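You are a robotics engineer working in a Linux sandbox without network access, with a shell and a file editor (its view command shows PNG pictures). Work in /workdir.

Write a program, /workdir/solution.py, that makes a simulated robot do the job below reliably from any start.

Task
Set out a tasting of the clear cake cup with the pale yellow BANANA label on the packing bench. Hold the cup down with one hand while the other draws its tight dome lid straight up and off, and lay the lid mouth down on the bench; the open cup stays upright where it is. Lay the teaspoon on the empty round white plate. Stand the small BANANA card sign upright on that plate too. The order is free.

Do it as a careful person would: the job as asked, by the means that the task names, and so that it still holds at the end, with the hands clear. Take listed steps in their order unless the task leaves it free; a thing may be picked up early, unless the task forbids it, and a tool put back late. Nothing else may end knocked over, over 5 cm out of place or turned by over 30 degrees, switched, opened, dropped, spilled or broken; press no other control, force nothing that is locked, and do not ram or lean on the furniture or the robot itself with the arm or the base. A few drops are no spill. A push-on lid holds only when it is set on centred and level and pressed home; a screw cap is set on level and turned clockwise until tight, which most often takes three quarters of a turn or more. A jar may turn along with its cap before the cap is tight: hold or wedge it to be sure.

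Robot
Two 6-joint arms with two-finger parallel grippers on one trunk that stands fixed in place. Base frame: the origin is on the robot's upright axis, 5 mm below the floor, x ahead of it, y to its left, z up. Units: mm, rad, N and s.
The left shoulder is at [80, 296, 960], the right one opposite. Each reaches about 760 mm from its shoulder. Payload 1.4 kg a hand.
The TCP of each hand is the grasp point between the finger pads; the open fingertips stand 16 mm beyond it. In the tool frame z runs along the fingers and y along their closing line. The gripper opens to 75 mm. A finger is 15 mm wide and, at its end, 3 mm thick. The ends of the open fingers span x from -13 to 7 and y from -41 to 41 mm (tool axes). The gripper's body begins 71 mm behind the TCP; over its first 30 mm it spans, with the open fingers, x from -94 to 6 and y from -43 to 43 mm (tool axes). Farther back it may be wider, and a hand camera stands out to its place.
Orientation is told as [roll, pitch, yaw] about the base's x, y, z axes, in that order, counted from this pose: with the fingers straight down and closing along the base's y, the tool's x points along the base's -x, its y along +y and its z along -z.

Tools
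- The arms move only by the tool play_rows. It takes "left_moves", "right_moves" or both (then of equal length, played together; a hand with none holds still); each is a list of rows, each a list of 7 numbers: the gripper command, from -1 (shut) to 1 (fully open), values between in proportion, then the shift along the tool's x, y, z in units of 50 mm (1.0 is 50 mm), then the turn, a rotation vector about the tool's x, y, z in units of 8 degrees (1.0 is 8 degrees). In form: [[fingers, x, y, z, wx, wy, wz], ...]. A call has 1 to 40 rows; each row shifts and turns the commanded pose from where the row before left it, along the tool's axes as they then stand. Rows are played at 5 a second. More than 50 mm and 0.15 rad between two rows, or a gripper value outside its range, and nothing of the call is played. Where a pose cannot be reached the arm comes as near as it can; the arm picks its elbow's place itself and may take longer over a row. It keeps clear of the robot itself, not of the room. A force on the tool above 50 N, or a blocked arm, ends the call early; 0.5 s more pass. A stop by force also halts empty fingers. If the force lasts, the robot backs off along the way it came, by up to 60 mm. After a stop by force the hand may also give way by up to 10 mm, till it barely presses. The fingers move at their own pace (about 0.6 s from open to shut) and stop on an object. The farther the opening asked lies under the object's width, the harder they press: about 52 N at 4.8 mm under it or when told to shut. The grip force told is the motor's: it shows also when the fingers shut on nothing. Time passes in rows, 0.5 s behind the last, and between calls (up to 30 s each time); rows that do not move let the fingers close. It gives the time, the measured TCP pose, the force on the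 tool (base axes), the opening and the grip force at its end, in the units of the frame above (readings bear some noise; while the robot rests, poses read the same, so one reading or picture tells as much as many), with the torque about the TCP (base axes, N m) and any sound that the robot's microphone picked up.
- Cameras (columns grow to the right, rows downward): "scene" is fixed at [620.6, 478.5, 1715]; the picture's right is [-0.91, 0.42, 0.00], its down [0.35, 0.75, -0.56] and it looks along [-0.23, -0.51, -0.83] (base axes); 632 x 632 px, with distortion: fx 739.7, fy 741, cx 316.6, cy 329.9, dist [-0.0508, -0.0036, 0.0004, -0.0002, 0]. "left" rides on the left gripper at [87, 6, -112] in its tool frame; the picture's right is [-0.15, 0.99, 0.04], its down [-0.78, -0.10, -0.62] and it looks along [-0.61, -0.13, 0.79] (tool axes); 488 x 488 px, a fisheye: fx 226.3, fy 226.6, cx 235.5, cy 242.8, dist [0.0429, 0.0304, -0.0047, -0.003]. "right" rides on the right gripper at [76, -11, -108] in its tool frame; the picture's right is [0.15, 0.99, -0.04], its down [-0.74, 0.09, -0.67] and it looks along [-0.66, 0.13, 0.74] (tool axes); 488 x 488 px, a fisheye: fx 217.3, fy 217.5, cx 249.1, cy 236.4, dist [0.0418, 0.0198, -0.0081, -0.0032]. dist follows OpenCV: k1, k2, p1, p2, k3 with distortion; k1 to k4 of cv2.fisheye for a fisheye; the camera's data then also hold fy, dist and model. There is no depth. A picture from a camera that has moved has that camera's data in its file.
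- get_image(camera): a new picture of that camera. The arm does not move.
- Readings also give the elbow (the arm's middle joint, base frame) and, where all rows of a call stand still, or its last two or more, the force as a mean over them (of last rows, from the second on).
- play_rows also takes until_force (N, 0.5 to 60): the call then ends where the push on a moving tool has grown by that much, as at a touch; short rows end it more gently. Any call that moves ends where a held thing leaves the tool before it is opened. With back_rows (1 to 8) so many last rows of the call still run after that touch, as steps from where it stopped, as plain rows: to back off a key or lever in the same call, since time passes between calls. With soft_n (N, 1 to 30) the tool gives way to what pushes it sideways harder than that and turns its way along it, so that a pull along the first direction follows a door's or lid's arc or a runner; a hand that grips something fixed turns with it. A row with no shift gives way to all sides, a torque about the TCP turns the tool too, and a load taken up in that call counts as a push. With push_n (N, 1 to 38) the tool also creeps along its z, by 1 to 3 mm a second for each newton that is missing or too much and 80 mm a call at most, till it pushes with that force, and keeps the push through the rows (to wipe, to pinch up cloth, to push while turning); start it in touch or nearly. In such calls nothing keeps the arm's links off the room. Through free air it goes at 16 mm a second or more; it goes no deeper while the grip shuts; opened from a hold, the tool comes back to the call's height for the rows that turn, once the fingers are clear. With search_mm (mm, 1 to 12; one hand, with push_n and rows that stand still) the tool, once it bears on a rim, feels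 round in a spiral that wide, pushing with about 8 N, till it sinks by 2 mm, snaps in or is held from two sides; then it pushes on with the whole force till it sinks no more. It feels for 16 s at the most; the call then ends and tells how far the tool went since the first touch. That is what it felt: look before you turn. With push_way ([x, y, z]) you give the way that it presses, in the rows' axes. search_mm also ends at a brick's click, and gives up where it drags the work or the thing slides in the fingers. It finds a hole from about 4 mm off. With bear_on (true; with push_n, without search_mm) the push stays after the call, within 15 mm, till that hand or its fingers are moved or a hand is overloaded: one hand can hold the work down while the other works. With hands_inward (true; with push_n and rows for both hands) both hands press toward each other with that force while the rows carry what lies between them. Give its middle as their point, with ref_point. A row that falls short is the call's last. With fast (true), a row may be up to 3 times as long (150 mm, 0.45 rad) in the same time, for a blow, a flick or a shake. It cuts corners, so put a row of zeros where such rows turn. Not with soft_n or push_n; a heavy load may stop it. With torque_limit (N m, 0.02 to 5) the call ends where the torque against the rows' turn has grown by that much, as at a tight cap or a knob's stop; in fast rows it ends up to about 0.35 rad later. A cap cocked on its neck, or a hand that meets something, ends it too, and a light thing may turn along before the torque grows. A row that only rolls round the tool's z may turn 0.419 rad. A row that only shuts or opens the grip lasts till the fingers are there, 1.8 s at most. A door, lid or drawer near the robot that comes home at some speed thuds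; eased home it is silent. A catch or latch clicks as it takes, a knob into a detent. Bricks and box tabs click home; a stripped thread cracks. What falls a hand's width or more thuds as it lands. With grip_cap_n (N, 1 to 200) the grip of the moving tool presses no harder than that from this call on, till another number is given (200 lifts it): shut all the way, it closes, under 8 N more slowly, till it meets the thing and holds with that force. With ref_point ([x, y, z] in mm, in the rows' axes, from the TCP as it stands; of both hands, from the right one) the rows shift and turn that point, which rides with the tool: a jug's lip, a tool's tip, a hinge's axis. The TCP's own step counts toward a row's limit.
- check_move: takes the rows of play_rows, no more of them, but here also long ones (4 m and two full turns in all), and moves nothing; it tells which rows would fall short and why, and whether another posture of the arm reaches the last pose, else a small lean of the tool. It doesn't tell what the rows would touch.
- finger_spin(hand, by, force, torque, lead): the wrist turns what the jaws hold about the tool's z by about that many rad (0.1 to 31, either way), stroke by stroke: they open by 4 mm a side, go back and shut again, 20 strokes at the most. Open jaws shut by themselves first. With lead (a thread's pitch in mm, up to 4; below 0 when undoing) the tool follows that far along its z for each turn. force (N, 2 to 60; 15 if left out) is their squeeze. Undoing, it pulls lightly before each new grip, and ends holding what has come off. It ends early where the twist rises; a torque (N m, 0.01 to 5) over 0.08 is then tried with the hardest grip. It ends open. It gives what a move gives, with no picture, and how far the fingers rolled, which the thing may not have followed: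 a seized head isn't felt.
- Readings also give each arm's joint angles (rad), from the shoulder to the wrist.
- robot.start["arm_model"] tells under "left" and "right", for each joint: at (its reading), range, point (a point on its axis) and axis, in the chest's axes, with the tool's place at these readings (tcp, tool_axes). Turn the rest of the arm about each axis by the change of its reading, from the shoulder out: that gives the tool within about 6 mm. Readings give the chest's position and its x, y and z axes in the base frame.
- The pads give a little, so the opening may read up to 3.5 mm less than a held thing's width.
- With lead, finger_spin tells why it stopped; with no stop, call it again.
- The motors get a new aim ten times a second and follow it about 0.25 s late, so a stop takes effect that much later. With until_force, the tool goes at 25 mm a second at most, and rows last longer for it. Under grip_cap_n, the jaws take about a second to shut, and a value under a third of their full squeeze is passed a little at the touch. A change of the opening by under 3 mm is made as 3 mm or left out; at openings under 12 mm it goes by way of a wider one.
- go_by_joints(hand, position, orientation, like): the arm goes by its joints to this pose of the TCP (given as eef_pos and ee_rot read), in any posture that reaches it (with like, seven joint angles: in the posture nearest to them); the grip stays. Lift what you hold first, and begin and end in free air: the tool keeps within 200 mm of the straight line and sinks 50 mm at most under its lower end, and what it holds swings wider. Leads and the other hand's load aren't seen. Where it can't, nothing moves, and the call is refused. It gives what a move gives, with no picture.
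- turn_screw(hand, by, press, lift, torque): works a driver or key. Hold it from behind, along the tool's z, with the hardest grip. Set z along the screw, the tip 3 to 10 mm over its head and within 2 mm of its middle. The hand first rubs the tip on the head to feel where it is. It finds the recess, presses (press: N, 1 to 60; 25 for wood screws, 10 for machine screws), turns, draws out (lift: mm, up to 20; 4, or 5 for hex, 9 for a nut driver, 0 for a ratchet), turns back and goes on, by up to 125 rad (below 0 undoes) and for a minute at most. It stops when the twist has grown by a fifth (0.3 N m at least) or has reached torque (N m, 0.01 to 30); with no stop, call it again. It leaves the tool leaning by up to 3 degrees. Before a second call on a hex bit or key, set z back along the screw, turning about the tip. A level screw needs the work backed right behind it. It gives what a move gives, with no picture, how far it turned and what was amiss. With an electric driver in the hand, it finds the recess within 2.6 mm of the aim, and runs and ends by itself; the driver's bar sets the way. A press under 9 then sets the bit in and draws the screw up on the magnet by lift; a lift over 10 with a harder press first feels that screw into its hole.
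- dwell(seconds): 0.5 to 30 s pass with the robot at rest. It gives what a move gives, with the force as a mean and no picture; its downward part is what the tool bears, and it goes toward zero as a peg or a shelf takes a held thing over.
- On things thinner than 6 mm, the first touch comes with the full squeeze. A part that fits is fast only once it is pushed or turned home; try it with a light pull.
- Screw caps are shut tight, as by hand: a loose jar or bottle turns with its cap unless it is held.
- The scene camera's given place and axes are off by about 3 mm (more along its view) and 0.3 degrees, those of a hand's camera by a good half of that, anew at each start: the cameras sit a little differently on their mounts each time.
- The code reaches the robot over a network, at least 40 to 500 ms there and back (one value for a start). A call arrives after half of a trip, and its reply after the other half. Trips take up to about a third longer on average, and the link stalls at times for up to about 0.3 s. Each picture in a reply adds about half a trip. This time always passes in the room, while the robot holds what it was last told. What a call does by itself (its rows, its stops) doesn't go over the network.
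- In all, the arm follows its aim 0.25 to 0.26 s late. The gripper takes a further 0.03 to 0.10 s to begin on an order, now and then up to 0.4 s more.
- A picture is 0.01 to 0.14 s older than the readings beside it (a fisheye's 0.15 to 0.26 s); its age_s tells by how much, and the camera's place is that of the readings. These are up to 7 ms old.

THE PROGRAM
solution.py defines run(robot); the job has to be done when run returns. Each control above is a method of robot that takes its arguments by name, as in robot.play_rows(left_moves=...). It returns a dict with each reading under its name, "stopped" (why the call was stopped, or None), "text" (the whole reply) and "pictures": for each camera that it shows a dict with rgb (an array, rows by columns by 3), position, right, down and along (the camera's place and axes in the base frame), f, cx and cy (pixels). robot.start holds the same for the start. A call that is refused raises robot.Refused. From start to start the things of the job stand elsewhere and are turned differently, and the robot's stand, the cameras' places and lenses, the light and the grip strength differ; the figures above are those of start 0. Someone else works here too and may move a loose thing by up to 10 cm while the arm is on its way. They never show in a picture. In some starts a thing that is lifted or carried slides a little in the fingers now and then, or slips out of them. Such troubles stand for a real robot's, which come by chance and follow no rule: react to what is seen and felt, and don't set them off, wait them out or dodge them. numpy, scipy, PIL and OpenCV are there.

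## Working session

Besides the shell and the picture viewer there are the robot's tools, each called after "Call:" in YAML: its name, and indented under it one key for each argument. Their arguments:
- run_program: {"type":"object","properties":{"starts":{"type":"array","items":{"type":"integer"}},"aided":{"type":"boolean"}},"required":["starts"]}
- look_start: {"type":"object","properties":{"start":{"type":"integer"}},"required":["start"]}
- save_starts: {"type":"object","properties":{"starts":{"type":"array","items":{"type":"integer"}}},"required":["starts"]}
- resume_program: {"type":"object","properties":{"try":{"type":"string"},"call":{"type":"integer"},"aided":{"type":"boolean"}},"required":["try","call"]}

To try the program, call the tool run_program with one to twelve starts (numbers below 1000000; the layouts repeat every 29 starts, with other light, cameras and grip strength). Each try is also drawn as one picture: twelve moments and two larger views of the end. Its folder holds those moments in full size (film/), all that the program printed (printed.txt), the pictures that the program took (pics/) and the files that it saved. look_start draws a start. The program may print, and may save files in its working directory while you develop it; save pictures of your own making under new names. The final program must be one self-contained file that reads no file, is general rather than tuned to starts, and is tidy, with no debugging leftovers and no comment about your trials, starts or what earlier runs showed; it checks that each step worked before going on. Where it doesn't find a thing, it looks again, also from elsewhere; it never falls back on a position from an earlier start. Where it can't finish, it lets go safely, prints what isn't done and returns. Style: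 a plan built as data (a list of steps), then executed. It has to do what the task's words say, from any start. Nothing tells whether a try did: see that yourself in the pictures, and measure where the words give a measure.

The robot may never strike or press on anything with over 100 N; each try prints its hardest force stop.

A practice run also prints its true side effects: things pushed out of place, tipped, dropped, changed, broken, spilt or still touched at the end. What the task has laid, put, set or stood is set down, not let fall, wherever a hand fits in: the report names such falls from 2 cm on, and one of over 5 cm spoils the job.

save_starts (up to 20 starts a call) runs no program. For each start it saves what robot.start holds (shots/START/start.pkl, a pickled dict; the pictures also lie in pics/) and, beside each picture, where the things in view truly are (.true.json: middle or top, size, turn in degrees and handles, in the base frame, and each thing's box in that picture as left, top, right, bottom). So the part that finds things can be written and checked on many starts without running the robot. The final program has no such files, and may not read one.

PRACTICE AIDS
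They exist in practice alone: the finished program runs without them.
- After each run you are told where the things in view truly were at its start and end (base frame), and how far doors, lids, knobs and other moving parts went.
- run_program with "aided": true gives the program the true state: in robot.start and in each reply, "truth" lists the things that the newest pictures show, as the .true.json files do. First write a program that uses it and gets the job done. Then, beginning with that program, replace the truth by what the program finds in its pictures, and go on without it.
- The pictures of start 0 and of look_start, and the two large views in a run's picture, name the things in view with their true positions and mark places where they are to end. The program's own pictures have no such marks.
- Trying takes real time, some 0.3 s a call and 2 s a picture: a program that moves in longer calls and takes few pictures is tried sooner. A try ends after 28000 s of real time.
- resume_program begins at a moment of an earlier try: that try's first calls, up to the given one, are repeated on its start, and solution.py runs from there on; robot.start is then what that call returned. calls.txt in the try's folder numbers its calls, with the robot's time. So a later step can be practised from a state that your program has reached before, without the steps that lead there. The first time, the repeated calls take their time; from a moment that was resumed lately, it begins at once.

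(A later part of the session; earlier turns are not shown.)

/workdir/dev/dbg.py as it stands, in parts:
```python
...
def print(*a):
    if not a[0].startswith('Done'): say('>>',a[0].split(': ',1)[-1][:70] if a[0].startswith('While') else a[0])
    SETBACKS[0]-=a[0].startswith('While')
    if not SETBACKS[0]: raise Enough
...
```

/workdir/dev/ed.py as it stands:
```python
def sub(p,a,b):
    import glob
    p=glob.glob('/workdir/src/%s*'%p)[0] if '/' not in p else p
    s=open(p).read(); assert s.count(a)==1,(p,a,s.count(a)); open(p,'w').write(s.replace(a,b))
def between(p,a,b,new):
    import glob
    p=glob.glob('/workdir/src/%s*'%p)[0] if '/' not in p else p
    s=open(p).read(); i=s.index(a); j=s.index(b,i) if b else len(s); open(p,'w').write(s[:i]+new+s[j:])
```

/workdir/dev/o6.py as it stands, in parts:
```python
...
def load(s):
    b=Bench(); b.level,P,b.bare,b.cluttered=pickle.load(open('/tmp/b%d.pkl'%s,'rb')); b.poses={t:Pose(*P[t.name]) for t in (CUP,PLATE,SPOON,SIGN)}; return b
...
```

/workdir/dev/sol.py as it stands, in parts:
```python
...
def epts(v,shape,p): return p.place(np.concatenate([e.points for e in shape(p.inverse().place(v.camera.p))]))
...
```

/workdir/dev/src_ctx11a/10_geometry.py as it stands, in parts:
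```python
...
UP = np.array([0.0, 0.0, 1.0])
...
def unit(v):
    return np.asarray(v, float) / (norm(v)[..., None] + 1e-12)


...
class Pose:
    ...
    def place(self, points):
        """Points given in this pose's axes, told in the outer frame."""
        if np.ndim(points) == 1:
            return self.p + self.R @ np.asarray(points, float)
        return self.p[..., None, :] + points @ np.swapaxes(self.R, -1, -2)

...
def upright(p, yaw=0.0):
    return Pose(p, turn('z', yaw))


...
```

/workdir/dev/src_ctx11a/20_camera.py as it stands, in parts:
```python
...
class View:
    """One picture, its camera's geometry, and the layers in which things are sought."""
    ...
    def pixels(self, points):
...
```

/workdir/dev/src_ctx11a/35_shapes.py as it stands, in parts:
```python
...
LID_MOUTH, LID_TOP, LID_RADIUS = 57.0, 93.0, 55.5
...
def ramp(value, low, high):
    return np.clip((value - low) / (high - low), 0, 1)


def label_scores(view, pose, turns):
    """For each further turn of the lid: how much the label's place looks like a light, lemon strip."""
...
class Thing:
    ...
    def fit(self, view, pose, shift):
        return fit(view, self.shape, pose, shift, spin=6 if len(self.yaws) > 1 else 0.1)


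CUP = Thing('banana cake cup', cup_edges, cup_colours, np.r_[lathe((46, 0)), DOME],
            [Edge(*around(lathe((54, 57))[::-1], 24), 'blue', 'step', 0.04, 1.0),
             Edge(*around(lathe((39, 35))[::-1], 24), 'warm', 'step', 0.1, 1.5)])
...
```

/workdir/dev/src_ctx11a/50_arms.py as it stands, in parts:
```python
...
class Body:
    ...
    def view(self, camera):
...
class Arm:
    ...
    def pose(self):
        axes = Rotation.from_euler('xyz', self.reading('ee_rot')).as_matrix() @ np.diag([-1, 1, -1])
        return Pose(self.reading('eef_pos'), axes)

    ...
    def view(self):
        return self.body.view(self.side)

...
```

View /workdir/runs/068_start210/film.png

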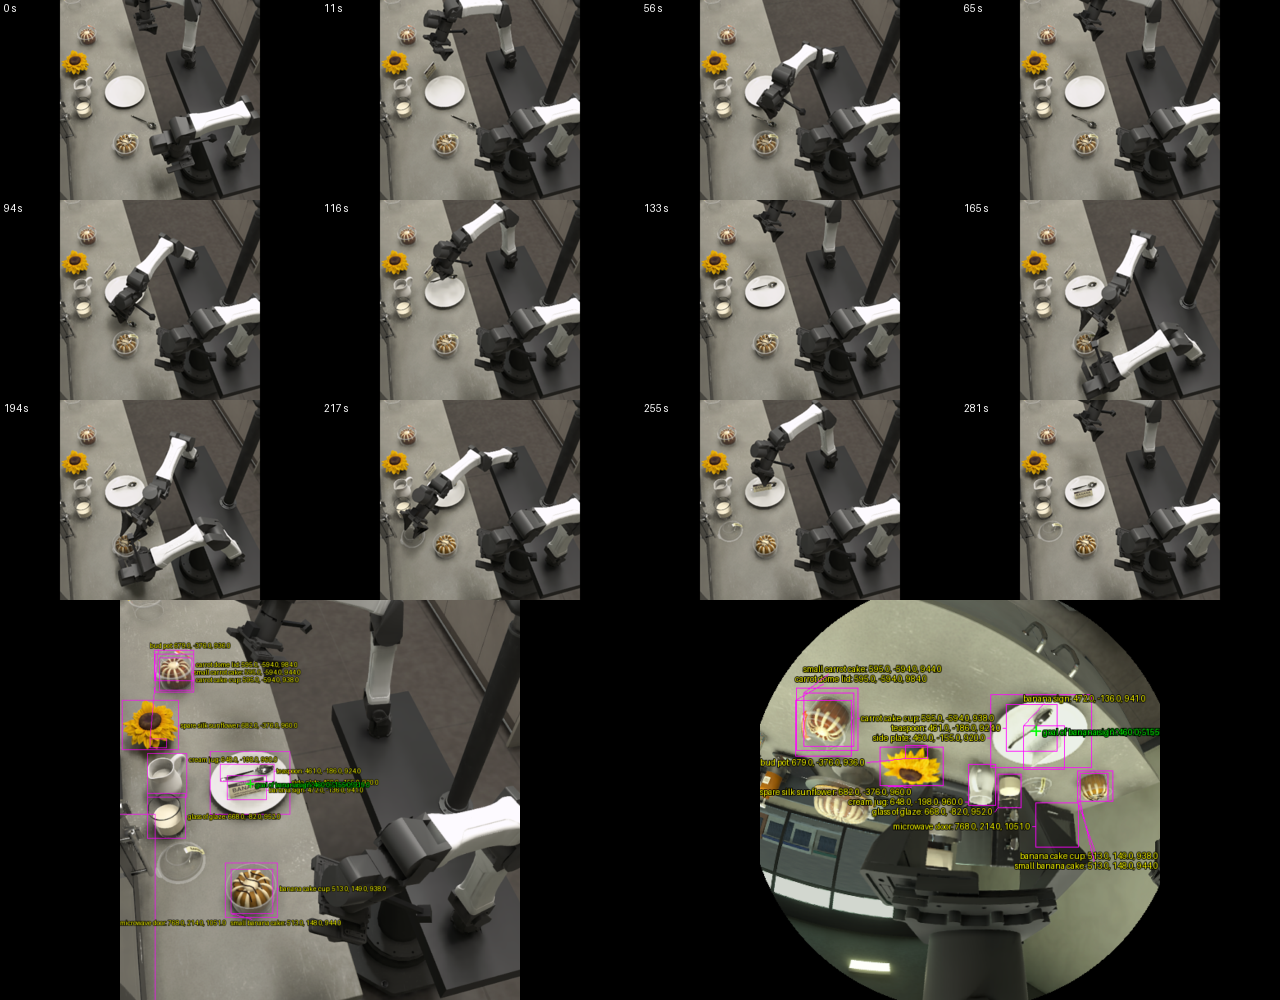

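View /workdir/runs/068_start217/film.png

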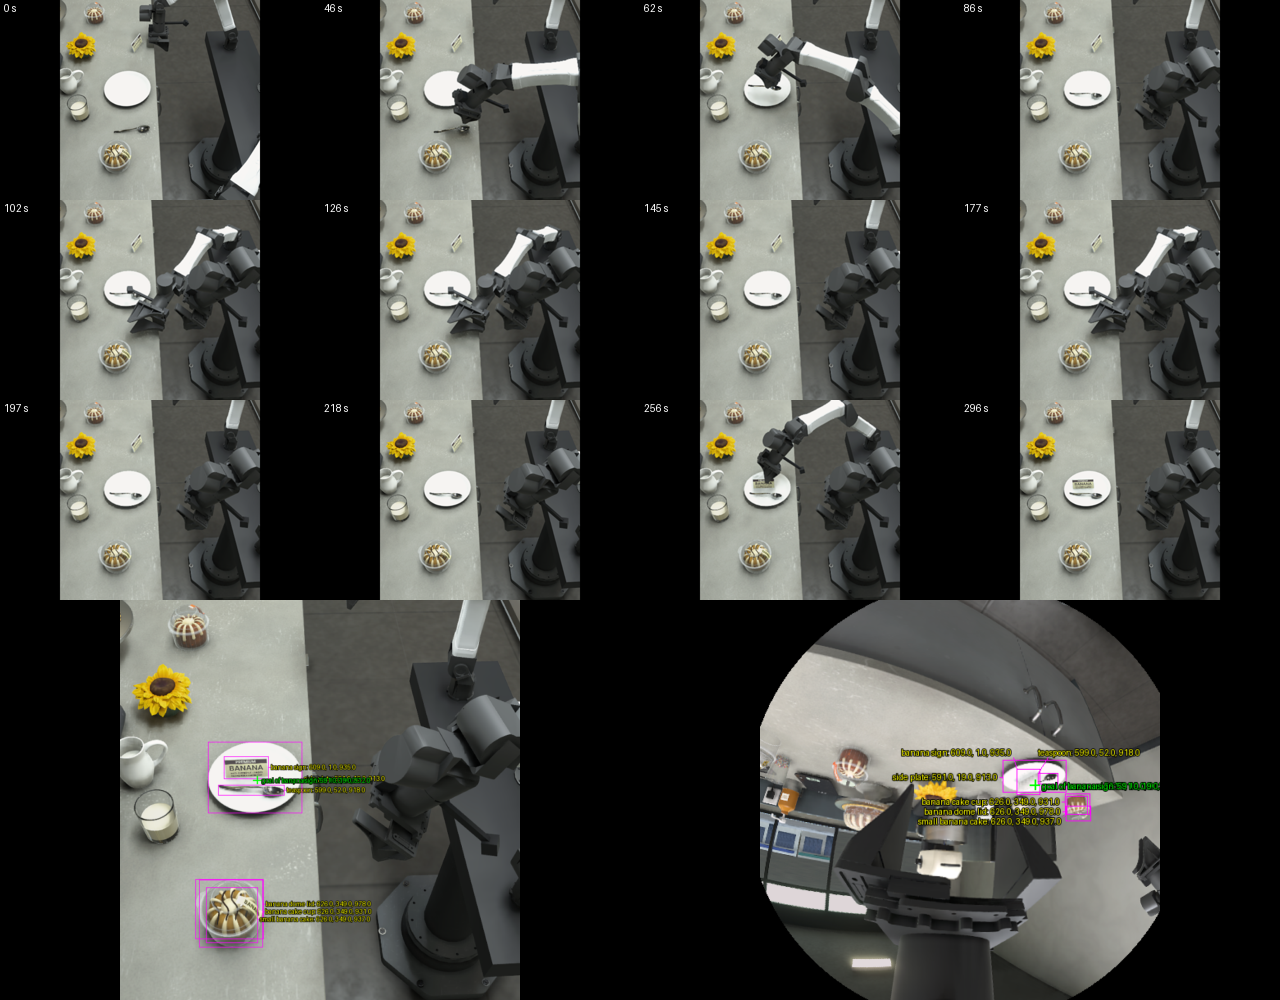

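```bash
cd /workdir && ls runs/068_start217/pics | grep png | tr '\n' ' '; cat dev/m1.py; cat dev/tr.py
```

```text
000_left.png 000_right.png 000_scene.png 006_scene.png 008_left.png 011_right.png 017_left.png 020_left.png 034_left.png 038_left.png 063_scene.png 065_left.png 068_right.png 074_right.png 080_scene.png 082_left.png 085_right.png 092_right.png 098_scene.png 100_left.png 103_right.png 108_right.png 114_scene.png 116_left.png 119_right.png 124_right.png 130_scene.png 132_left.png 135_right.png 140_scene.png 142_left.png 145_right.png 149_scene.png 151_left.png 154_right.png 159_scene.png 161_left.png 164_right.png 169_right.png 178_right.png 180_right.png 200_scene.png 202_left.png 205_right.png 210_scene.png 212_left.png 215_right.png import os; os.environ['OMP_NUM_THREADS']=os.environ['OPENBLAS_NUM_THREADS']='1'
exec(open('/workdir/dev/sol.py').read())
def one(a):
    L=LOG(*a[:2]); k=[i for i,e in enumerate(L) if e['cam']=='scene' and e['tag']=='survey'][a[2] if len(a)>2 else 0]; es=L[k:k+3]; views=[V(e) for e in es]; t=es[2]['truth']
    t0=time.time(); bench=Bench(); line_up(views,bench); o=['%s'%(a[1:],)]
    off=NL in t and norm(tpose(t,NL).p-tpose(t,NC).p)>20
    for th,N in(*(((OPEN_CUP,NC),(LID,NL)) if off else ((CUP,NC),)),(SPOON,NS),(SIGN,NG)):
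        S=sorted(sightings(views,bench,th),key=lambda x:-x.quality); T=tpose(t,N)
        ok=[norm((x.pose.p-T.p)[:2])<30 and(len(th.yaws)==1 or abs(wrap(x.pose.yaw-T.yaw))<18) for x in S]
        g=[x for x,k in zip(S,ok) if k]; b=[x for x,k in zip(S,ok) if not k]
        o.append((('%.2f e%d'%(g[0].quality,norm((g[0].pose.p-T.p)[:2]))) if g else 'NONE')+(' bad %.2f @%d'%(b[0].quality,norm((b[0].pose.p-T.p)[:2])) if b else '')+('' if ok[:1]==[True] else ' !!!'))
        if S: bench.poses[th]=S[0].pose
    print(' | '.join(o),'%.0fs'%(time.time()-t0),flush=True)
J=eval(sys.argv[1]); pmap(one,J)
# montage of tracked pictures: tr.py "[(run,start,n0,n1)]" [failed only]
exec(open('/workdir/dev/sol.py').read())
TH={t.name:t for t in (CUP,OPEN_CUP,LID,PLATE,SPOON,SIGN)}
ims=[];lab=[]
for run,s,a,b in eval(sys.argv[1]):
    for e in LOG(run,s):
        if a<=e['n']<=b and e['cam']!='scene' and e['tag']!='survey':
            v=V(e); im=v.rgb[...,::-1].copy(); im[v.unhidden==0]//=2
            for name,exp,got in e.get('tracks',[]):
                for P,c in((exp,(255,0,0)),(got,(0,0,255))):
                    if P is not None:
                        for u in v.pixels(epts(v,TH[name].shape,Pose(*P))): cv2.circle(im,tuple(np.int32(u.round()).tolist()),1,c,-1)
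            ims.append(im); lab.append('%d:%d'%(s,e['n']))
mont(ims,int(sys.argv[2]) if len(sys.argv)>2 else 3,'/workdir/dev/z.png',float(sys.argv[3]) if len(sys.argv)>3 else 0.85,lab)
```

```bash
cd /workdir && cat dev/sol.py; cat src/20_camera.py src/30_fit.py src/40_find.py; cat runs/068_start217/pics/074_right.json; grep -E '^ *7[0-4]\b' runs/068_start217/calls.txt | cut -c1-300
```

```text
import glob,sys,pickle,time,json
sys.path.insert(0,'/workdir/dev')
for _f in sorted(glob.glob('/workdir/src/[0-9]*.py')): exec(compile(open(_f).read(),_f,'exec'))
from truth import T as TR,S as ST
from mont import mont
np.set_printoptions(precision=1, suppress=True, linewidth=200)
NC,NL,NS,NP,NG='banana cake cup','banana dome lid','teaspoon','side plate','banana sign'
def tpose(t,n):
    x=t[n]; return upright(np.r_[x['centre'][:2],x['foot_top_z'][0]+(.5 if n==NC else -57 if n==NL else 0)],x['yaw']-(90 if n in(NC,NL) else 0))
def LOG(run,s): return pickle.load(open(glob.glob(f'/workdir/runs/{run}_start{s}')[0]+'/log.pkl','rb'))
def rp(d,h): return Pose(d[h+'_eef_pos'],Rotation.from_euler('xyz',d[h+'_ee_rot']).as_matrix()@np.diag([-1,1,-1]))
def V(e):
    v=View(e['pic'])
    if e['cam']!='scene':
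        for part in hand_parts(e['read'][e['cam']+'_width'])[:3]: v.hide(rp(e['read'],e['cam']).place(part))
    return v
def crop(v,p,mm,size=400,pts=None):
    c=v.pixels(p); r=max(8,int(mm*v.focal[0]/norm(p-v.camera.p))); S=size/(2*r)
    M=np.array([[S,0,size/2-S*c[0]],[0,S,size/2-S*c[1]]])
    im=cv2.warpAffine(v.rgb[...,::-1].copy(),M,(size,size),flags=cv2.INTER_CUBIC)
    if pts is not None:
        for u in (v.pixels(pts)-c)*S+size/2: cv2.circle(im,(int(round(u[0])),int(round(u[1]))),1,(0,0,255),-1)
    return im
def epts(v,shape,p): return p.place(np.concatenate([e.points for e in shape(p.inverse().place(v.camera.p))]))
def MOV(run,s): return pickle.load(open(f'/workdir/runs/{run}_start{s}/moves.pkl','rb'))
def V(e):
    v=View(e['pic'])
    for h in('left','right'):
        own=h==e['cam']
        for part in hand_parts(e['read'][h+'_width'])[:3 if own else None]: v.hide(rp(e['read'],h).place(part),3 if own else 8)
    return v
def say(*a): pass
def pmap(f,xs):
    import multiprocessing as mp
    cv2.setNumThreads(1)
    with mp.Pool(2) as p: return p.map(f,xs,1)
def BENCH(run,s,k=0):
    L=LOG(run,s); i=[i for i,e in enumerate(L) if 'bench' in e][k]; views=[V(e) for e in L[i-2:i+1]]; b=Bench()
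    P={th:Pose(*L[i]['bench'][th.name]) for th in (CUP,OPEN_CUP,LID,PLATE,SPOON,SIGN) if th.name in L[i]['bench']}
    b.poses=dict(P); b.level=P[PLATE].p[2]; line_up(views,b); b.poses=P; chart(views,b); return b
class FA:
    def __init__(s,side): s.side=side
class FB:
    left,right=arms=FA('left'),FA('right')


# ---------------------------------------------------------------- pictures

def blur(image, sigma):
    return cv2.GaussianBlur(image.astype(np.float32), (0, 0), sigma)


def disc(radius):
    size = 2 * int(round(radius)) + 1
    return cv2.getStructuringElement(cv2.MORPH_ELLIPSE, (size, size))


def sample(image, pixels):
    shape = pixels.shape[:-1]
    at = pixels.astype(np.float32).reshape(-1, shape[-1], 2)
    values = cv2.remap(image, at[..., 0], at[..., 1], cv2.INTER_LINEAR, borderMode=cv2.BORDER_REPLICATE)
    return values.reshape(shape + image.shape[2:])


def picture_layers(rgb):
    colours = np.log(blur(rgb, 0.7) + 12)
    light, (red, green, blue) = colours.mean(-1), cv2.split(colours)
    background = np.log(cv2.medianBlur(rgb, 53).astype(np.float32) + 12)
    unlike = np.tanh((np.abs(colours - background).mean(-1) / 0.3) ** 2)
    busy = np.tanh((cv2.morphologyEx(blur(light, 0.6), cv2.MORPH_GRADIENT, disc(1)) / 0.25) ** 2)
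    return {'light': light, 'green': green, 'blue': blue, 'warm': red - blue, 'lemon': 3.5 * green - 2.5 * red - blue,
            'unlike': cv2.morphologyEx(unlike, cv2.MORPH_CLOSE, disc(3)),
            'busy': cv2.erode(cv2.dilate(busy, disc(4)), disc(5))}


class View:
    """One picture, its camera's geometry, and the layers in which things are sought."""

    def __init__(self, picture):
        self.rgb = np.ascontiguousarray(picture['rgb'], np.uint8)
        axes = np.array([picture['right'], picture['down'], picture['along']]).T
        self.camera = Pose(picture['position'], Rotation.from_matrix(axes).as_matrix())
        self.focal = np.array([picture['f'], picture.get('fy', picture['f'])])
        self.centre = np.array([picture['cx'], picture['cy']])
        self.lens = np.array(picture.get('dist', np.zeros(5)))
        self.fisheye = picture.get('model') == 'fisheye'
        self.layers = picture_layers(self.rgb)
        self.bare, self.foreground = np.ones(self.rgb.shape[:2], np.float32), np.zeros((0, 2))
        self.unhidden = np.zeros_like(self.bare)
        self.unhidden[3:-3, 3:-3] = 1
        if self.fisheye:
            self.unhidden *= cv2.erode((blur(self.rgb.max(-1), 1) > 9).astype(np.uint8), disc(5))

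    def pixels(self, points):
        seen = (points - self.camera.p) @ self.camera.R
        k = self.lens
        if self.fisheye:
            radius = norm(seen[..., :2]) + 1e-9
            angle = np.arctan2(radius, seen[..., 2])
            stretch = np.polyval([k[3], k[2], k[1], k[0], 1], np.minimum(angle ** 2, 1.9))
            flat = seen[..., :2] * (angle * stretch / radius)[..., None]
        else:
            flat = seen[..., :2] / np.maximum(seen[..., 2:], 1)
            square = np.minimum(np.sum(flat ** 2, -1, keepdims=True), 1.5)
            skew = np.array([k[3], k[2]])
            flat = flat * (np.polyval([k[4], k[1], k[0], 1], square) + 2 * (flat @ skew)[..., None]) + square * skew
        return flat * self.focal + self.centre

    def cells(self, points):
        cells = np.clip(self.pixels(points).round(), 0, np.array(self.unhidden.shape[::-1]) - 1).astype(int)
        return cells[..., 1], cells[..., 0]

    def at(self, image, points):
        return image[self.cells(points)]

    def outline(self, points):
        return cv2.convexHull(np.clip(self.pixels(points), -3000, 3000).round().astype(np.int32))

    def hide(self, points, margin=3):
        """Marks the part of the picture that a convex body covers."""
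        if np.max((points - self.camera.p) @ self.camera.R[:, 2]) > 0:
            hull = self.outline(points)
            cv2.fillConvexPoly(self.unhidden, hull, 0)
            cv2.polylines(self.unhidden, [hull], True, 0, 2 * margin + 1)

    def without(self, solids):
        view = copy(self)
        view.unhidden = self.unhidden.copy()
        for points in solids:
            view.hide(points)
        return view

    def shows(self, places, height=20):
        """Whether things at these places would be in plain sight, and large enough to be told."""
        return (norm(places - self.camera.p) < 2.4 * self.focal[0]) & (self.at(self.unhidden, places + UP * height) > 0)

    def grounded(self, pose, level):
        """The upright pose at this level that lies on the same line of sight."""
        ray = pose.p - self.camera.p
        return upright(pose.p + ray * (level - pose.p[2]) / ray[2], pose.yaw)


# ---------------------------------------------------------------- fitting a shape's edges to a picture

# An edge shows in one layer as a 'step' (lighter inside), a 'border' (lighter on either side) or a 'ridge'.
Edge = namedtuple('Edge', 'points tangents layer kind contrast weight')
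# Quality is the share of the shape's edges that the picture bears out beyond chance.
Sighting = namedtuple('Sighting', 'pose quality')


def lathe(*profile):
    return np.concatenate([radius * heading(np.arange(0, 360, 5)) + UP * z for radius, z in profile])


def along(line, step):
    """Evenly spaced points on a polyline, and its tangents there."""
    lengths = np.r_[0, np.cumsum(norm(np.diff(line, axis=0)))]
    marks = np.arange(step / 2, lengths[-1], step) + np.array([[-step / 3], [0], [step / 3]])
    before, points, after = np.stack([np.interp(marks, lengths, axis) for axis in np.transpose(line)], -1)
    return points, unit(after - before)


def around(loop, step):
    return along(np.r_[loop, loop[:1]], step)


def flattened(points, eye):
    ahead = unit(UP * 30 - eye)
    across = unit(np.cross((0.01, 0.02, 1), ahead))
    seen = (points - eye) @ np.c_[across, np.cross(ahead, across), ahead]
    return (1000 * seen[:, :2] / np.maximum(seen[:, 2:], 1)).astype(np.float32)


def silhouette(solid, eye, step):
    return around(solid[cv2.convexHull(flattened(solid, eye), returnPoints=False)[:, 0]], step)


def beside(solid, eye, points, tangents):
    """The part of an edge that lies outside a convex solid's silhouette."""
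    hull = cv2.convexHull(flattened(solid, eye))
    keep = np.array([cv2.pointPolygonTest(hull, spot.tolist(), True) < -8 for spot in flattened(points, eye)])
    return points[keep], tangents[keep]


def edge_peaks(view, edge, pixels, normals, span):
    """How well the picture shows this kind of edge along each normal, in half pixels up to `span` either way."""
    lines = pixels[:, None] + np.arange(-span - 3, span + 3.1, 0.5)[:, None] * normals[:, None]
    sideways = (normals[:, ::-1] * (-1, 1))[:, None]
    values = np.mean([sample(view.layers[edge.layer], lines + k * sideways) for k in (-1.3, 0, 1.3)], 0)
    if edge.kind == 'ridge':
        signal = values[:, 5:-5] - np.maximum(values[:, :-10], values[:, 10:])
    else:
        signal = values[:, 3:-7] - values[:, 7:-3]
    signal = (np.abs(signal) if edge.kind == 'border' else signal) / edge.contrast
    middle = signal[:, 1:-1]
    peaks = (middle >= signal[:, :-2]) & (middle > signal[:, 2:]) & (middle > 0)
    return peaks * middle ** 2 / (1 + middle ** 2) * sample(view.unhidden, lines[:, 6:-6])


def widened(peaks, width):
    wide = peaks.copy()
    for k in range(1, min(int(2.5 * width) + 1, peaks.shape[1])):
        fade = np.exp(-0.5 * (k / width) ** 2)
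        np.maximum(wide[:, k:], peaks[:, :-k] * fade, out=wide[:, k:])
        np.maximum(wide[:, :-k], peaks[:, k:] * fade, out=wide[:, :-k])
    wide[:, [0, -1]] = 0
    return wide


def pixel_spread(slopes, covariance):
    return np.median(np.sqrt(np.sum(slopes @ covariance * slopes, 1)))


def best_change(peaks, weights, slopes, covariance, penalty):
    """Cross-entropy search for the small change of pose that lays the most edge points on peaks."""
    dice = np.random.default_rng(0)
    mean, (count, length) = np.zeros(6), peaks.shape
    for _ in range(14):
        table = widened(peaks, max(1.4, 0.7 * pixel_spread(slopes, covariance)))
        trials = mean + dice.standard_normal((500, 6)) @ np.linalg.cholesky(covariance).T
        trials[0] = mean
        columns = 2 * trials @ slopes.T + (length - 1) / 2
        support = sample(table, np.stack(np.broadcast_arrays(columns, np.arange(count)), -1))
        best = trials[np.argsort(penalty(trials) - support @ weights)[:50]]
        scatter = best - (0.6 * best.mean(0) + 0.4 * mean)
        mean, covariance = best.mean(0), scatter.T @ scatter / len(best) + 0.05 * covariance
    return mean, support[0] - table[:, [1, 2, -3, -2]].mean(1)


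def fit(view, shape, pose, shift=7.0, lean=2.0, spin=6.0):
    """Refines a pose, known to about so many mm and degrees, on the edges that `shape(eye)` predicts."""
    sway = np.r_[np.cross(np.eye(3), pose.p - view.camera.p).T, np.eye(3)] * (0.04 if view.fisheye else 0.005)
    prior = np.diag(np.r_[shift, shift, min(shift, 7), np.radians([lean, lean, spin])] ** 2) + sway @ sway.T
    stiffness, total = np.linalg.inv(prior), np.zeros(6)

    def penalty(changes):
        return 0.5 * np.sum((changes + total) @ stiffness * (changes + total), 1)

    for narrowing in (1, 0.3, 0.12):
        edges = shape(pose.inverse().place(view.camera.p))
        owner = np.repeat(np.arange(len(edges)), [len(edge.points) for edge in edges])
        points = pose.place(np.concatenate([edge.points for edge in edges]))
        tangents = np.concatenate([edge.tangents for edge in edges]) @ pose.R.T
        pixels = view.pixels(points)
        normals = unit(view.pixels(points + 0.1 * tangents) - pixels)[:, ::-1] * (1, -1)
        drift = np.sum((view.pixels(points + 0.1 * np.eye(3)[:, None]) - pixels) * normals, -1).T / 0.1
        slopes = np.c_[drift, np.cross(points - pose.p, drift)]
        span = int(np.clip(2.5 * narrowing * pixel_spread(slopes, prior), 8, 60))
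        peaks = np.concatenate([edge_peaks(view, edges[k], pixels[owner == k], normals[owner == k], span)
                                for k in np.unique(owner)]).astype(np.float32)
        weights = np.array([edge.weight for edge in edges])[owner]
        change, support = best_change(peaks, weights, slopes, prior * narrowing ** 2, penalty)
        pose = Pose(pose.p + change[:3], from_rotvec(change[3:]) @ pose.R)
        total += change
    shown = sample(view.unhidden, pixels)
    return Sighting(pose, support @ weights / max(shown @ weights, 0.5 * weights.sum()))


# ---------------------------------------------------------------- finding things in a picture

def confined(view, places):
    """A view cut down to the even surface on which most of these places lie, with its bare pixels and the others."""
    light = blur(np.log(cv2.medianBlur(view.rgb, 5).mean(-1) + 12), 1)
    even = (cv2.morphologyEx(light, cv2.MORPH_GRADIENT, disc(2)) < 0.085) & (view.unhidden > 0)
    count, regions = cv2.connectedComponents(cv2.erode(even.astype(np.uint8), disc(2)), connectivity=4)
    hits = view.at(regions, places)
    sizes = np.bincount(hits, minlength=count) * (np.arange(count) > 0)
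    shades = np.bincount(hits, view.at(light, places), count) / np.maximum(sizes, 1)
    alike = (sizes > 0.1 * sizes.max()) & (np.abs(shades - shades[np.argmax(sizes)]) < 0.25)
    view, bounds = copy(view), np.zeros_like(view.unhidden)
    view.bare = cv2.dilate(alike[regions].astype(np.float32), disc(3))
    if view.bare.any():
        cv2.fillConvexPoly(bounds, cv2.convexHull(cv2.findNonZero(view.bare)), 1)
    view.unhidden = view.unhidden * cv2.erode(bounds, disc(2))
    lines = cv2.morphologyEx(blur(view.layers['light'], 0.8), cv2.MORPH_GRADIENT, disc(1)) > 0.06
    view.foreground = np.argwhere(cv2.erode(view.unhidden, disc(3)) * (view.bare == 0) * lines)[:, ::-1]
    return view


def edge_maps(view, edge, tolerance):
    """For 16 directions of its normal: how well this kind of edge shows near each pixel, beyond the clutter there."""
    column, row = np.meshgrid(*[np.arange(-8.0, 9.0)] * 2)
    maps = []
    for x, y, _ in heading(np.arange(16) * 22.5):
        across, lengthwise = x * column + y * row, x * row - y * column
        bells = [np.exp(-0.5 * ((across - offset) / 0.7) ** 2 - 0.5 * (lengthwise / 3) ** 2)
                 for offset in ((0, -3, 3) if edge.kind == 'ridge' else (-1.5, 1.5))]
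        inside, *outside = [cv2.filter2D(view.layers[edge.layer], -1, bell / bell.sum()) for bell in bells]
        signal = (inside - np.max(outside, 0)) / edge.contrast
        signal = (signal if edge.kind == 'border' else np.maximum(signal, 0)) ** 2
        maps.append(cv2.dilate(signal / (1 + signal) * view.unhidden, disc(tolerance)))
    return np.array(maps) - 0.5 * blur(np.mean(maps, 0), 2 * tolerance)


def likely_poses(view, thing, places, calm):
    """For each yaw, the few distinct places at which the thing's sketch suits the picture best, with scores."""
    scores = np.zeros((len(thing.yaws), len(places)))
    slopes = np.moveaxis(view.pixels(places + np.eye(3)[:, None]) - view.pixels(places), 0, 1)
    for edge in thing.sketch:
        maps = edge_maps(view, edge, 3)
        for score, axes in zip(scores, turn('z', thing.yaws)):
            direction = np.round(azimuth(edge.tangents @ axes.T @ slopes) / 22.5 - 4).astype(int) % 16
            row, column = view.cells(places[:, None] + edge.points @ axes.T)
            score += edge.weight * calm * maps[direction, row, column].sum(1)
    for score, yaw in zip(scores, thing.yaws):
        for _ in range(5):
            if score.max(initial=0) > 0:
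                place = places[np.argmax(score)]
                yield score.max(), upright(place, yaw)
                score[norm(places - place) < 40] = 0


def trust(view, thing, pose):
    """Whether a pose has the thing's colours, and its outline covers the foreground near it; from 0 to 1."""
    corners = view.outline(pose.place(thing.solid))[:, 0]
    outward = unit(np.roll(corners, -1, 0) - corners)[:, ::-1] * (1, -1)
    near = view.foreground[np.all((view.foreground > corners.min(0) - 25) & (view.foreground < corners.max(0) + 25), 1)]
    outside = (near @ outward.T - np.sum(corners * outward, 1)).max(1)
    return thing.colours(view, pose) * (np.sum(outside < 4) + 20) / (np.sum(outside < 25) + 20)


def examine(view, thing, pose, shift):
    seen = thing.fit(view, pose, shift)
    return seen._replace(quality=seen.quality * trust(view, thing, seen.pose))


def search(view, thing, places):
    """Sightings of a thing that may stand at any of these places, the best first."""
    places = places[view.shows(places)]
    ring = view.cells(places[:, None] + lathe((75, 10))[::3])
    calm = view.bare[ring].sum(1) / (view.unhidden[ring].sum(1) + 2)
    guesses = sorted(likely_poses(view, thing, places[calm > 0.25], np.minimum(calm[calm > 0.25], 1) ** 0.5),
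                     key=lambda guess: -guess[0] * (trust(view, thing, guess[1]) + 0.1))
    return sorted((examine(view, thing, pose, 4) for _, pose in guesses[:10]), key=lambda seen: -seen.quality)
{"position": [576.2, 121.4, 1004.8], "right": [0.1027, -0.1679, -0.9804], "down": [-0.9945, -0.0414, -0.097], "along": [-0.0243, 0.985, -0.1712], "f": 217.5, "cx": 253.0, "cy": 246.4, "fy": 217.8, "dist": [0.0458, 0.0378, -0.0018, -0.0031], "model": "fisheye", "age_s": 0.247}70 115.1 s play_rows
71 116.3 s play_rows
72 116.4 s get_image
73 117.7 s play_rows
74 125.8 s play_rows
```

```bash
cd /workdir && python3 - <<'E'
import cv2,numpy as np
ims=[cv2.imread(f'runs/068_start217/pics/{n:03d}_right.png') for n in (74,92)]
import glob
ims.append(cv2.imread(sorted(glob.glob('runs/067_start209/pics/06[3-9]_right.png'))[0]))
cv2.imwrite('dev/z.png',np.hstack(ims))
E
```

```text
Traceback (most recent call last):
  File "<stdin>", line 4, in <module>
IndexError: list index out of range
```

View /workdir/dev/z.png

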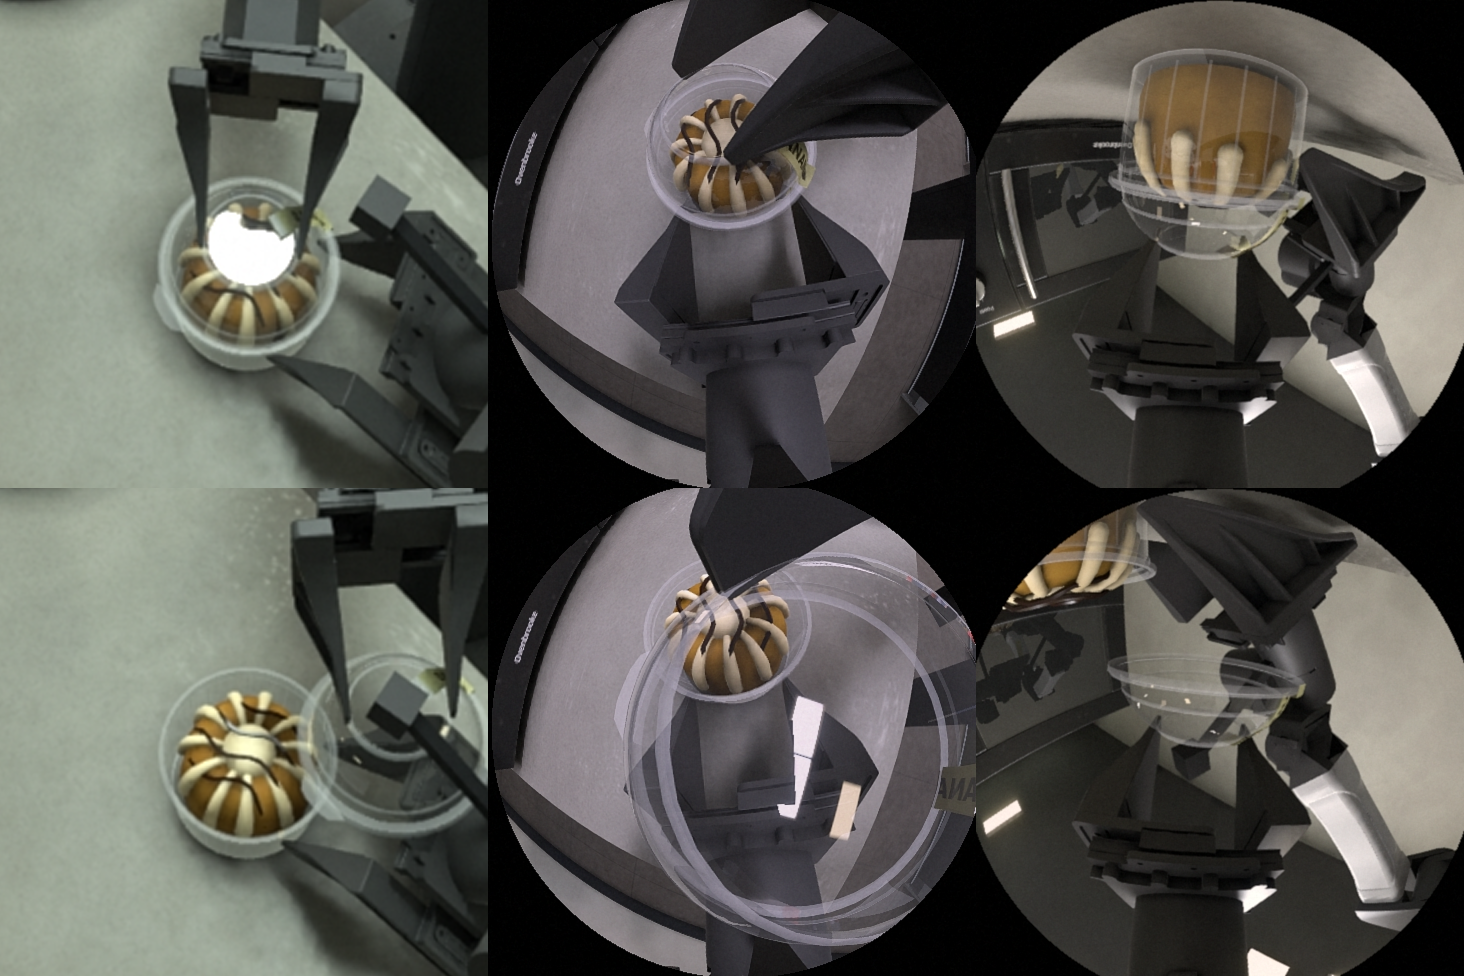

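```bash
cd /workdir && sed -n 1,95p src/35_shapes.py; cat > dev/u1.py <<'E'
exec(open('/workdir/dev/sol.py').read())
def PIC(run,s,name):
    d=json.load(open(f'/workdir/runs/{run}_start{s}/pics/{name}.json')); d['rgb']=cv2.imread(f'/workdir/runs/{run}_start{s}/pics/{name}.png')[...,::-1]; return d
E
cat > dev/u2.py <<'E'
exec(open('/workdir/dev/u1.py').read())
ims=[]
P=upright((626,349,931-27),-108-90)
for n in (74,92,108):
    v=View(PIC('068',217,'%03d_right'%n)); s=CUP.fit(v,P,6); print(s.pose.p,s.quality,CUP.colours(v,s.pose),CUP.least_quality)
    im=v.rgb[...,::-1].copy()
    for Q,c in((P,(255,0,0)),(s.pose,(0,0,255))):
        if n!=74:
            for u in v.pixels(epts(v,CUP.shape,Q)): cv2.circle(im,tuple(np.int32(u.round()).tolist()),1,c,-1)
    ims.append(im)
cv2.imwrite('/workdir/dev/z.png',np.hstack(ims))
E
python3 dev/u2.py
```

```text
# ---------------------------------------------------------------- the things' shapes, with their origins underneath

# The cup's x points to the label. The lid's shape is told in the cup's axes.
LID_MOUTH, LID_TOP, LID_RADIUS = 57.0, 93.0, 55.5
CUP_WALL = lathe((44.5, 0), (46.5, 2), (49.8, 56))
CUP_RIM = lathe((53, 55), (53, 56.5))
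FLANGE = lathe((54, 54.8), (54, 58.8), (53, 59.8))
DOME = lathe((LID_RADIUS, LID_MOUTH), (46, 78), (28, LID_TOP))
CAKE = lathe((37.6, 4), (39.8, 12), (40, 35), (37.5, 50), (30.6, 60), (22, 64))
LABEL = vector((17, 27, 36, 43.5, 48, 50.7), -1.3, (94.8, 94.8, 88, 80, 71, 63))
MIRROR = np.array([1, -1, 1])

PLATE_RADIUS, PLATE_FLAT_RADIUS, PLATE_HEIGHT, PLATE_FLOOR = 100.0, 74.0, 20.0, 9.0
PLATE_RIM = lathe((PLATE_RADIUS, PLATE_HEIGHT - 1))

# The spoon's x points to its bowl.
SPOON_BOWL = lathe((1, 9.5), (0.97, 7.5), (0.8, 3.5), (0.4, 0.5)) * (22.5, 14.2, 1) + (47, 0, 0)
SPOON_SIDE = vector((22, 10, -10, -40, -62, -70), (1.5, 1.5, 2.3, 3.4, 4, 2), (10.2, 12.5, 9.2, 3.5, 3, 3))
SPOON_HANDLE = np.r_[SPOON_SIDE * MIRROR, SPOON_SIDE[::-1]]
SPOON_OUTLINE = np.r_[SPOON_HANDLE, heading(np.arange(160, -161, -20)) * (22.5, 14.2, 0) + (47, 0, 9)]

# The sign's card runs along its x and leans back, toward its y, over the foot.
SIGN_LEAN = 15.5
SIGN_FRONT = -turn('x', -SIGN_LEAN)[:, 1]
SIGN_CARD = vector((-44.8, -44.8, 44.8, 44.8), (-13.3, 0, 0, -13.3), (3, 50, 50, 3))
SIGN_BAND = vector((-43.2, 43.2, 43.2, -43.2), (-3.6, -3.6, -0.8, -0.8), (37.3, 37.3, 47, 47))
SIGN_FOOT = vector((-44.8, -44.8, 44.8, 44.8), (-13.3, 15, 15, -13.3), 3)


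def lid_edges(eye):
    return [Edge(*around(lathe((28, 92.4)), 4), 'blue', 'ridge', 0.04, 0.6),
            Edge(*silhouette(FLANGE, eye, 4), 'blue', 'step', 0.05, 1.0)]


def open_cup_edges(eye, rim=CUP_RIM):
    return [Edge(*silhouette(rim, eye, 4), 'blue', 'step', 0.05, 1.0),
            Edge(*beside(rim, eye, *silhouette(CUP_WALL, eye, 4)), 'blue', 'step', 0.05, 1.0),
            Edge(*silhouette(CAKE, eye, 4), 'warm', 'step', 0.15, 0.6)]


def cup_edges(eye):
    return lid_edges(eye)[:1] + open_cup_edges(eye, FLANGE)


def plate_edges(eye):
    return [Edge(*silhouette(PLATE_RIM, eye, 5), 'light', 'step', 0.1, 1.0)]


def spoon_edges(eye):
    outline = np.concatenate([silhouette(SPOON_BOWL, eye, 2.2), beside(SPOON_BOWL, eye, *along(SPOON_HANDLE, 3.5))], 1)
    return [Edge(*outline, 'unlike', 'step', 0.25, 0.5), Edge(*outline, 'busy', 'step', 0.25, 0.6),
            Edge(*outline, 'light', 'border', 0.15, 0.4)]


def facing(eye):
    """The cosine between the card's front and the way to the eye."""
    return SIGN_FRONT @ unit(eye - SIGN_CARD.mean(0))


def sign_edges(eye):
    edges = [Edge(*along(SIGN_CARD[[0, 3]], 3), 'blue', 'border', 0.06, 0.7),
             Edge(*beside(SIGN_CARD, eye, *along(SIGN_FOOT, 3)), 'blue', 'border', 0.04, 0.7)]
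    for a, b, weight in zip(SIGN_CARD, SIGN_CARD[1:], (0.7, 1.0, 0.7)):
        points, tangents = along(np.array([a, b]), 3)
        half = 1.9 * unit(np.cross(b - a, eye - a))
        both_sides = np.r_[points + half, points - half], np.r_[-tangents, tangents]
        edges.append(Edge(*both_sides, 'blue', 'step', 0.06, weight))
    if facing(eye) > 0.3:
        edges.append(Edge(*around(SIGN_BAND, 3), 'green', 'step', 0.2, 1.0))
    return edges


def surroundings(view, layer, pose):
    return np.median(view.at(view.layers[layer], pose.place(lathe((60, 0), (80, 0)))))


def stands_out(view, layer, pose, points, percentile=50):
    """How much more of a layer these points of a thing show than its surroundings."""
    return np.percentile(view.at(view.layers[layer], pose.place(points)), percentile) - surroundings(view, layer, pose)


def ramp(value, low, high):
    return np.clip((value - low) / (high - low), 0, 1)


def label_scores(view, pose, turns):
    """For each further turn of the lid: how much the label's place looks like a light, lemon strip."""
    middle, tangents = along(LABEL, 1.5)
    poses = pose @ upright((0, 0, 0), turns)
    sight = unit(poses.inverse().place(view.camera.p)[:, None] - middle)
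    frontal = np.abs(np.sum(np.cross(tangents, (0, 1, 0)) * sight, -1)) + 0.1

    def strips(layer, *offsets):
[630.4 349.3 907.1] 0.3582883035632742 0.027799033419251863 0.2
[630.  349.6 906.9] 0.35105723548597056 0.16411615860729054 0.2
[632.1 348.9 905.7] 0.34072461571231927 0.0310529012778692 0.2
```

View /workdir/dev/z.png

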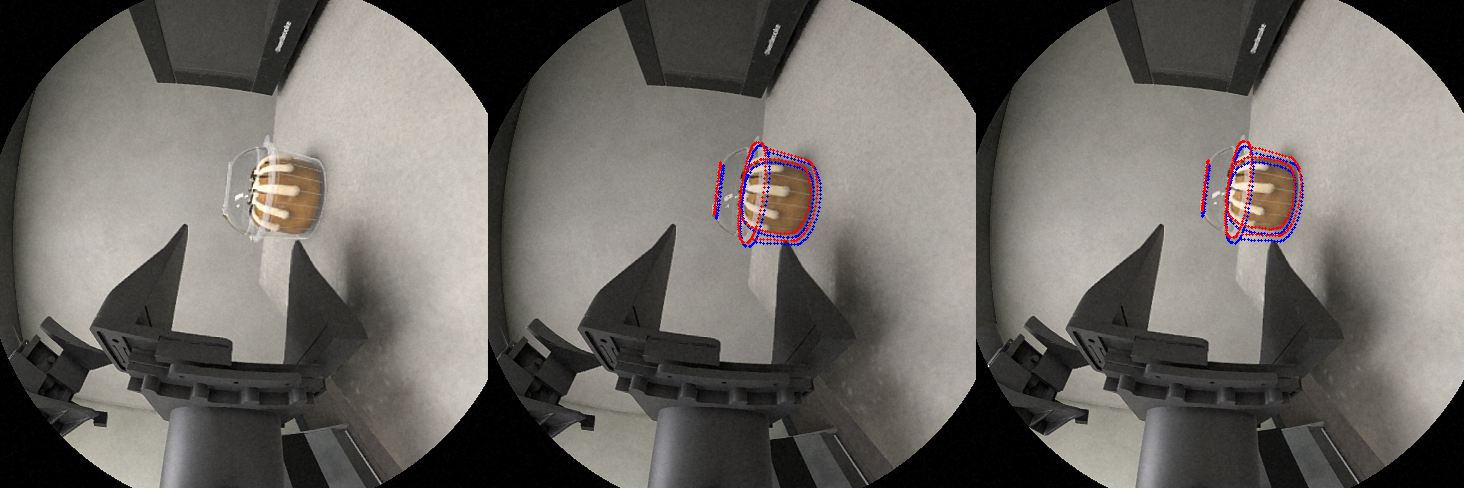

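```bash
cd /workdir && sed -n 95,176p src/35_shapes.py
```

```text
    def strips(layer, *offsets):
        values = [sample(view.layers[layer], view.pixels(poses.place(middle + (0, y, 0)))) for y in offsets]
        return np.array(values) - surroundings(view, layer, pose)

    margins = strips('green', -5.5, 5.5).min(0)
    contrast = np.clip(margins - strips('green', -9.5, 9.5).mean(0), -0.15, 0.15)
    lemon = np.maximum(strips('lemon', -5, -2, 2, 5), 0).mean(0)
    return np.average(np.maximum(margins, -0.15) + contrast + 2 * lemon, 1, frontal)


def turned_to_label(views, pose):
    turns = np.arange(360)
    scores = sum(label_scores(view, CUP.fit(view, pose, 6).pose, turns) for view in views if view.shows(pose.p))
    return pose @ upright((0, 0, 0), turns[np.argmax(scores)])


def label_colours(view, pose):
    return ramp(label_scores(view, pose, np.arange(0, 360, 4)).max(), 0.05, 0.25)


def cake_colours(view, pose):
    return ramp(stands_out(view, 'warm', pose, lathe((15, 35), (30, 35)), 70), 0.1, 0.25)


def cup_colours(view, pose):
    return cake_colours(view, pose) * label_colours(view, pose)


def plate_colours(view, pose):
    light = view.at(view.layers['light'], pose.place(np.array([lathe((80, 15)), lathe((130, 10))])))
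    return ramp(np.percentile(light[0] - light[1], 60), 0.03, 0.12)


def spoon_colours(view, pose):
    bowl = lathe((0.2, 8), (0.5, 8), (0.8, 8)) * (22.5, 14.2, 1) + (47, 0, 0)
    dark, bright = stands_out(view, 'light', pose, bowl, (15, 95))
    colourless = ramp(stands_out(view, 'warm', pose, bowl, 70), 0.3, 0.15)
    return ramp(dark, -0.2, -0.5) * ramp(bright - dark, 0.15, 0.45) * colourless


def sign_colours(view, pose):
    """From the front the card is yellow under a dark band; from behind it is plain. Its rim is light."""
    def field(*heights):
        x, z = combinations(np.arange(-36, 37, 8), heights)
        return vector(x, (z - 50) * np.tan(np.radians(SIGN_LEAN)), z)

    text = field(8, 16, 24, 32)
    yellow, body = stands_out(view, 'warm', pose, text, 65), stands_out(view, 'green', pose, text, 65)
    band, rim = stands_out(view, 'green', pose, field(40, 44), 30), stands_out(view, 'light', pose, field(50), 25)
    front = facing(pose.inverse().place(view.camera.p))
    if front > 0.3:
        return ramp(yellow, 0.02, 0.1) * ramp(body - band, 0.15, 0.4)
    plain = ramp(yellow, 0.18, 0.04) * ramp(band, -0.6, -0.3) * ramp(stands_out(view, 'busy', pose, text), 1.4, 0.6)
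    return ramp(rim, -0.5, -0.1) * (plain if front < 0 else 1)


@dataclass(eq=False)
class Thing:
    name: str
    shape: Callable  # the edges that it shows to an eye, given in its own axes
    colours: Callable  # how well the colours in a view bear out a pose, from 0 to 1
    solid: np.ndarray
    sketch: list  # a few edges that look alike from every side
    yaws: range = range(1)
    least_quality: float = 0.2

    def fit(self, view, pose, shift):
        return fit(view, self.shape, pose, shift, spin=6 if len(self.yaws) > 1 else 0.1)


CUP = Thing('banana cake cup', cup_edges, cup_colours, np.r_[lathe((46, 0)), DOME],
            [Edge(*around(lathe((54, 57))[::-1], 24), 'blue', 'step', 0.04, 1.0),
             Edge(*around(lathe((39, 35))[::-1], 24), 'warm', 'step', 0.1, 1.5)])
OPEN_CUP = Thing('open cup', open_cup_edges, cake_colours, CUP.solid, CUP.sketch)
LID = Thing('lid', lid_edges, label_colours, DOME, CUP.sketch[:1])
PLATE = Thing('plate', plate_edges, plate_colours, lathe((95, 0), (PLATE_RADIUS + 2, PLATE_HEIGHT)),
              [Edge(*around(PLATE_RIM[::-1], 16), 'light', 'step', 0.1, 1.0)], least_quality=0.45)
SPOON = Thing('teaspoon', spoon_edges, spoon_colours, SPOON_OUTLINE,
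              [Edge(*around(SPOON_OUTLINE, 11), 'unlike', 'step', 0.2, 1.0)], yaws=range(0, 360, 8))
SIGN = Thing('sign', sign_edges, sign_colours, np.r_[SIGN_CARD, SIGN_FOOT],
             [Edge(*along(SIGN_CARD, 11), 'blue', 'ridge', 0.03, 1.0),
              Edge(*around(SIGN_BAND, 11), 'green', 'step', 0.15, 1.0)], yaws=range(0, 360, 10))
```

```bash
cd /workdir && python3 - <<'E'
exec(open('/workdir/dev/ed.py').read())
sub('35','''    return ramp(label_scores(view, pose, np.arange(0, 360, 4)).max(), 0.05, 0.25)
''','''    """From the side the label may be edge on, so there it has the benefit of the doubt."""
    from_aside = unit(view.camera.p - pose.place(UP * LID_TOP))[2] < 0.3
    return max(ramp(label_scores(view, pose, np.arange(0, 360, 4)).max(), 0.05, 0.25), 0.4 * from_aside)
''')
E
python3 dev/u2.py; ls runs/068_start211/pics | grep png | tr '\n' ' '; sed -n 85,135p runs/068_start211/calls.txt | awk '{printf "%s:%s%s ",$1,$2,substr($4,1,1)}'
```

```text
[630.4 349.3 907.1] 0.3582883035632742 0.4 0.2
[630.  349.6 906.9] 0.35105723548597056 0.4 0.2
[632.1 348.9 905.7] 0.34072461571231927 0.4 0.2
000_left.png 000_right.png 000_scene.png 006_scene.png 008_left.png 012_right.png 017_left.png 020_left.png 039_left.png 044_left.png 062_scene.png 064_left.png 068_right.png 073_right.png 077_left.png 079_right.png 082_right.png 097_left.png 101_left.png 147_scene.png 149_left.png 152_right.png 157_left.png 162_scene.png 164_left.png 167_right.png 172_left.png 177_scene.png 179_left.png 182_right.png 190_right.png 200_scene.png 202_left.png 205_right.png 214_right.png 227_right.png 229_right.png 242_scene.png 244_left.png 247_right.png 85:157.5p 86:158.7p 87:159.8p 88:160.8p 89:162.0p 90:164.1p 91:165.6p 92:166.9p 93:168.2p 94:169.5p 95:170.8p 96:172.1p 97:173.3p 98:175.6p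 99:177.6p 100:179.4p 101:180.7p 102:182.0p 103:183.3p 104:184.6p 105:185.9p 106:187.1p 107:188.4p 108:189.7p 109:191.0p 110:192.3p 111:193.6p 112:195.0p 113:196.2p 114:197.5p 115:198.9p 116:200.2p 117:202.0p 118:205.3p 119:206.8p 120:209.5p 121:214.4p 122:215.5p 123:220.2p 124:220.7g 125:223.0p 126:223.4g 127:225.7p 128:227.3p 129:227.7g 130:229.5p 131:237.8p 132:239.0p 133:239.3g 134:241.0p 135:243.5p 
```

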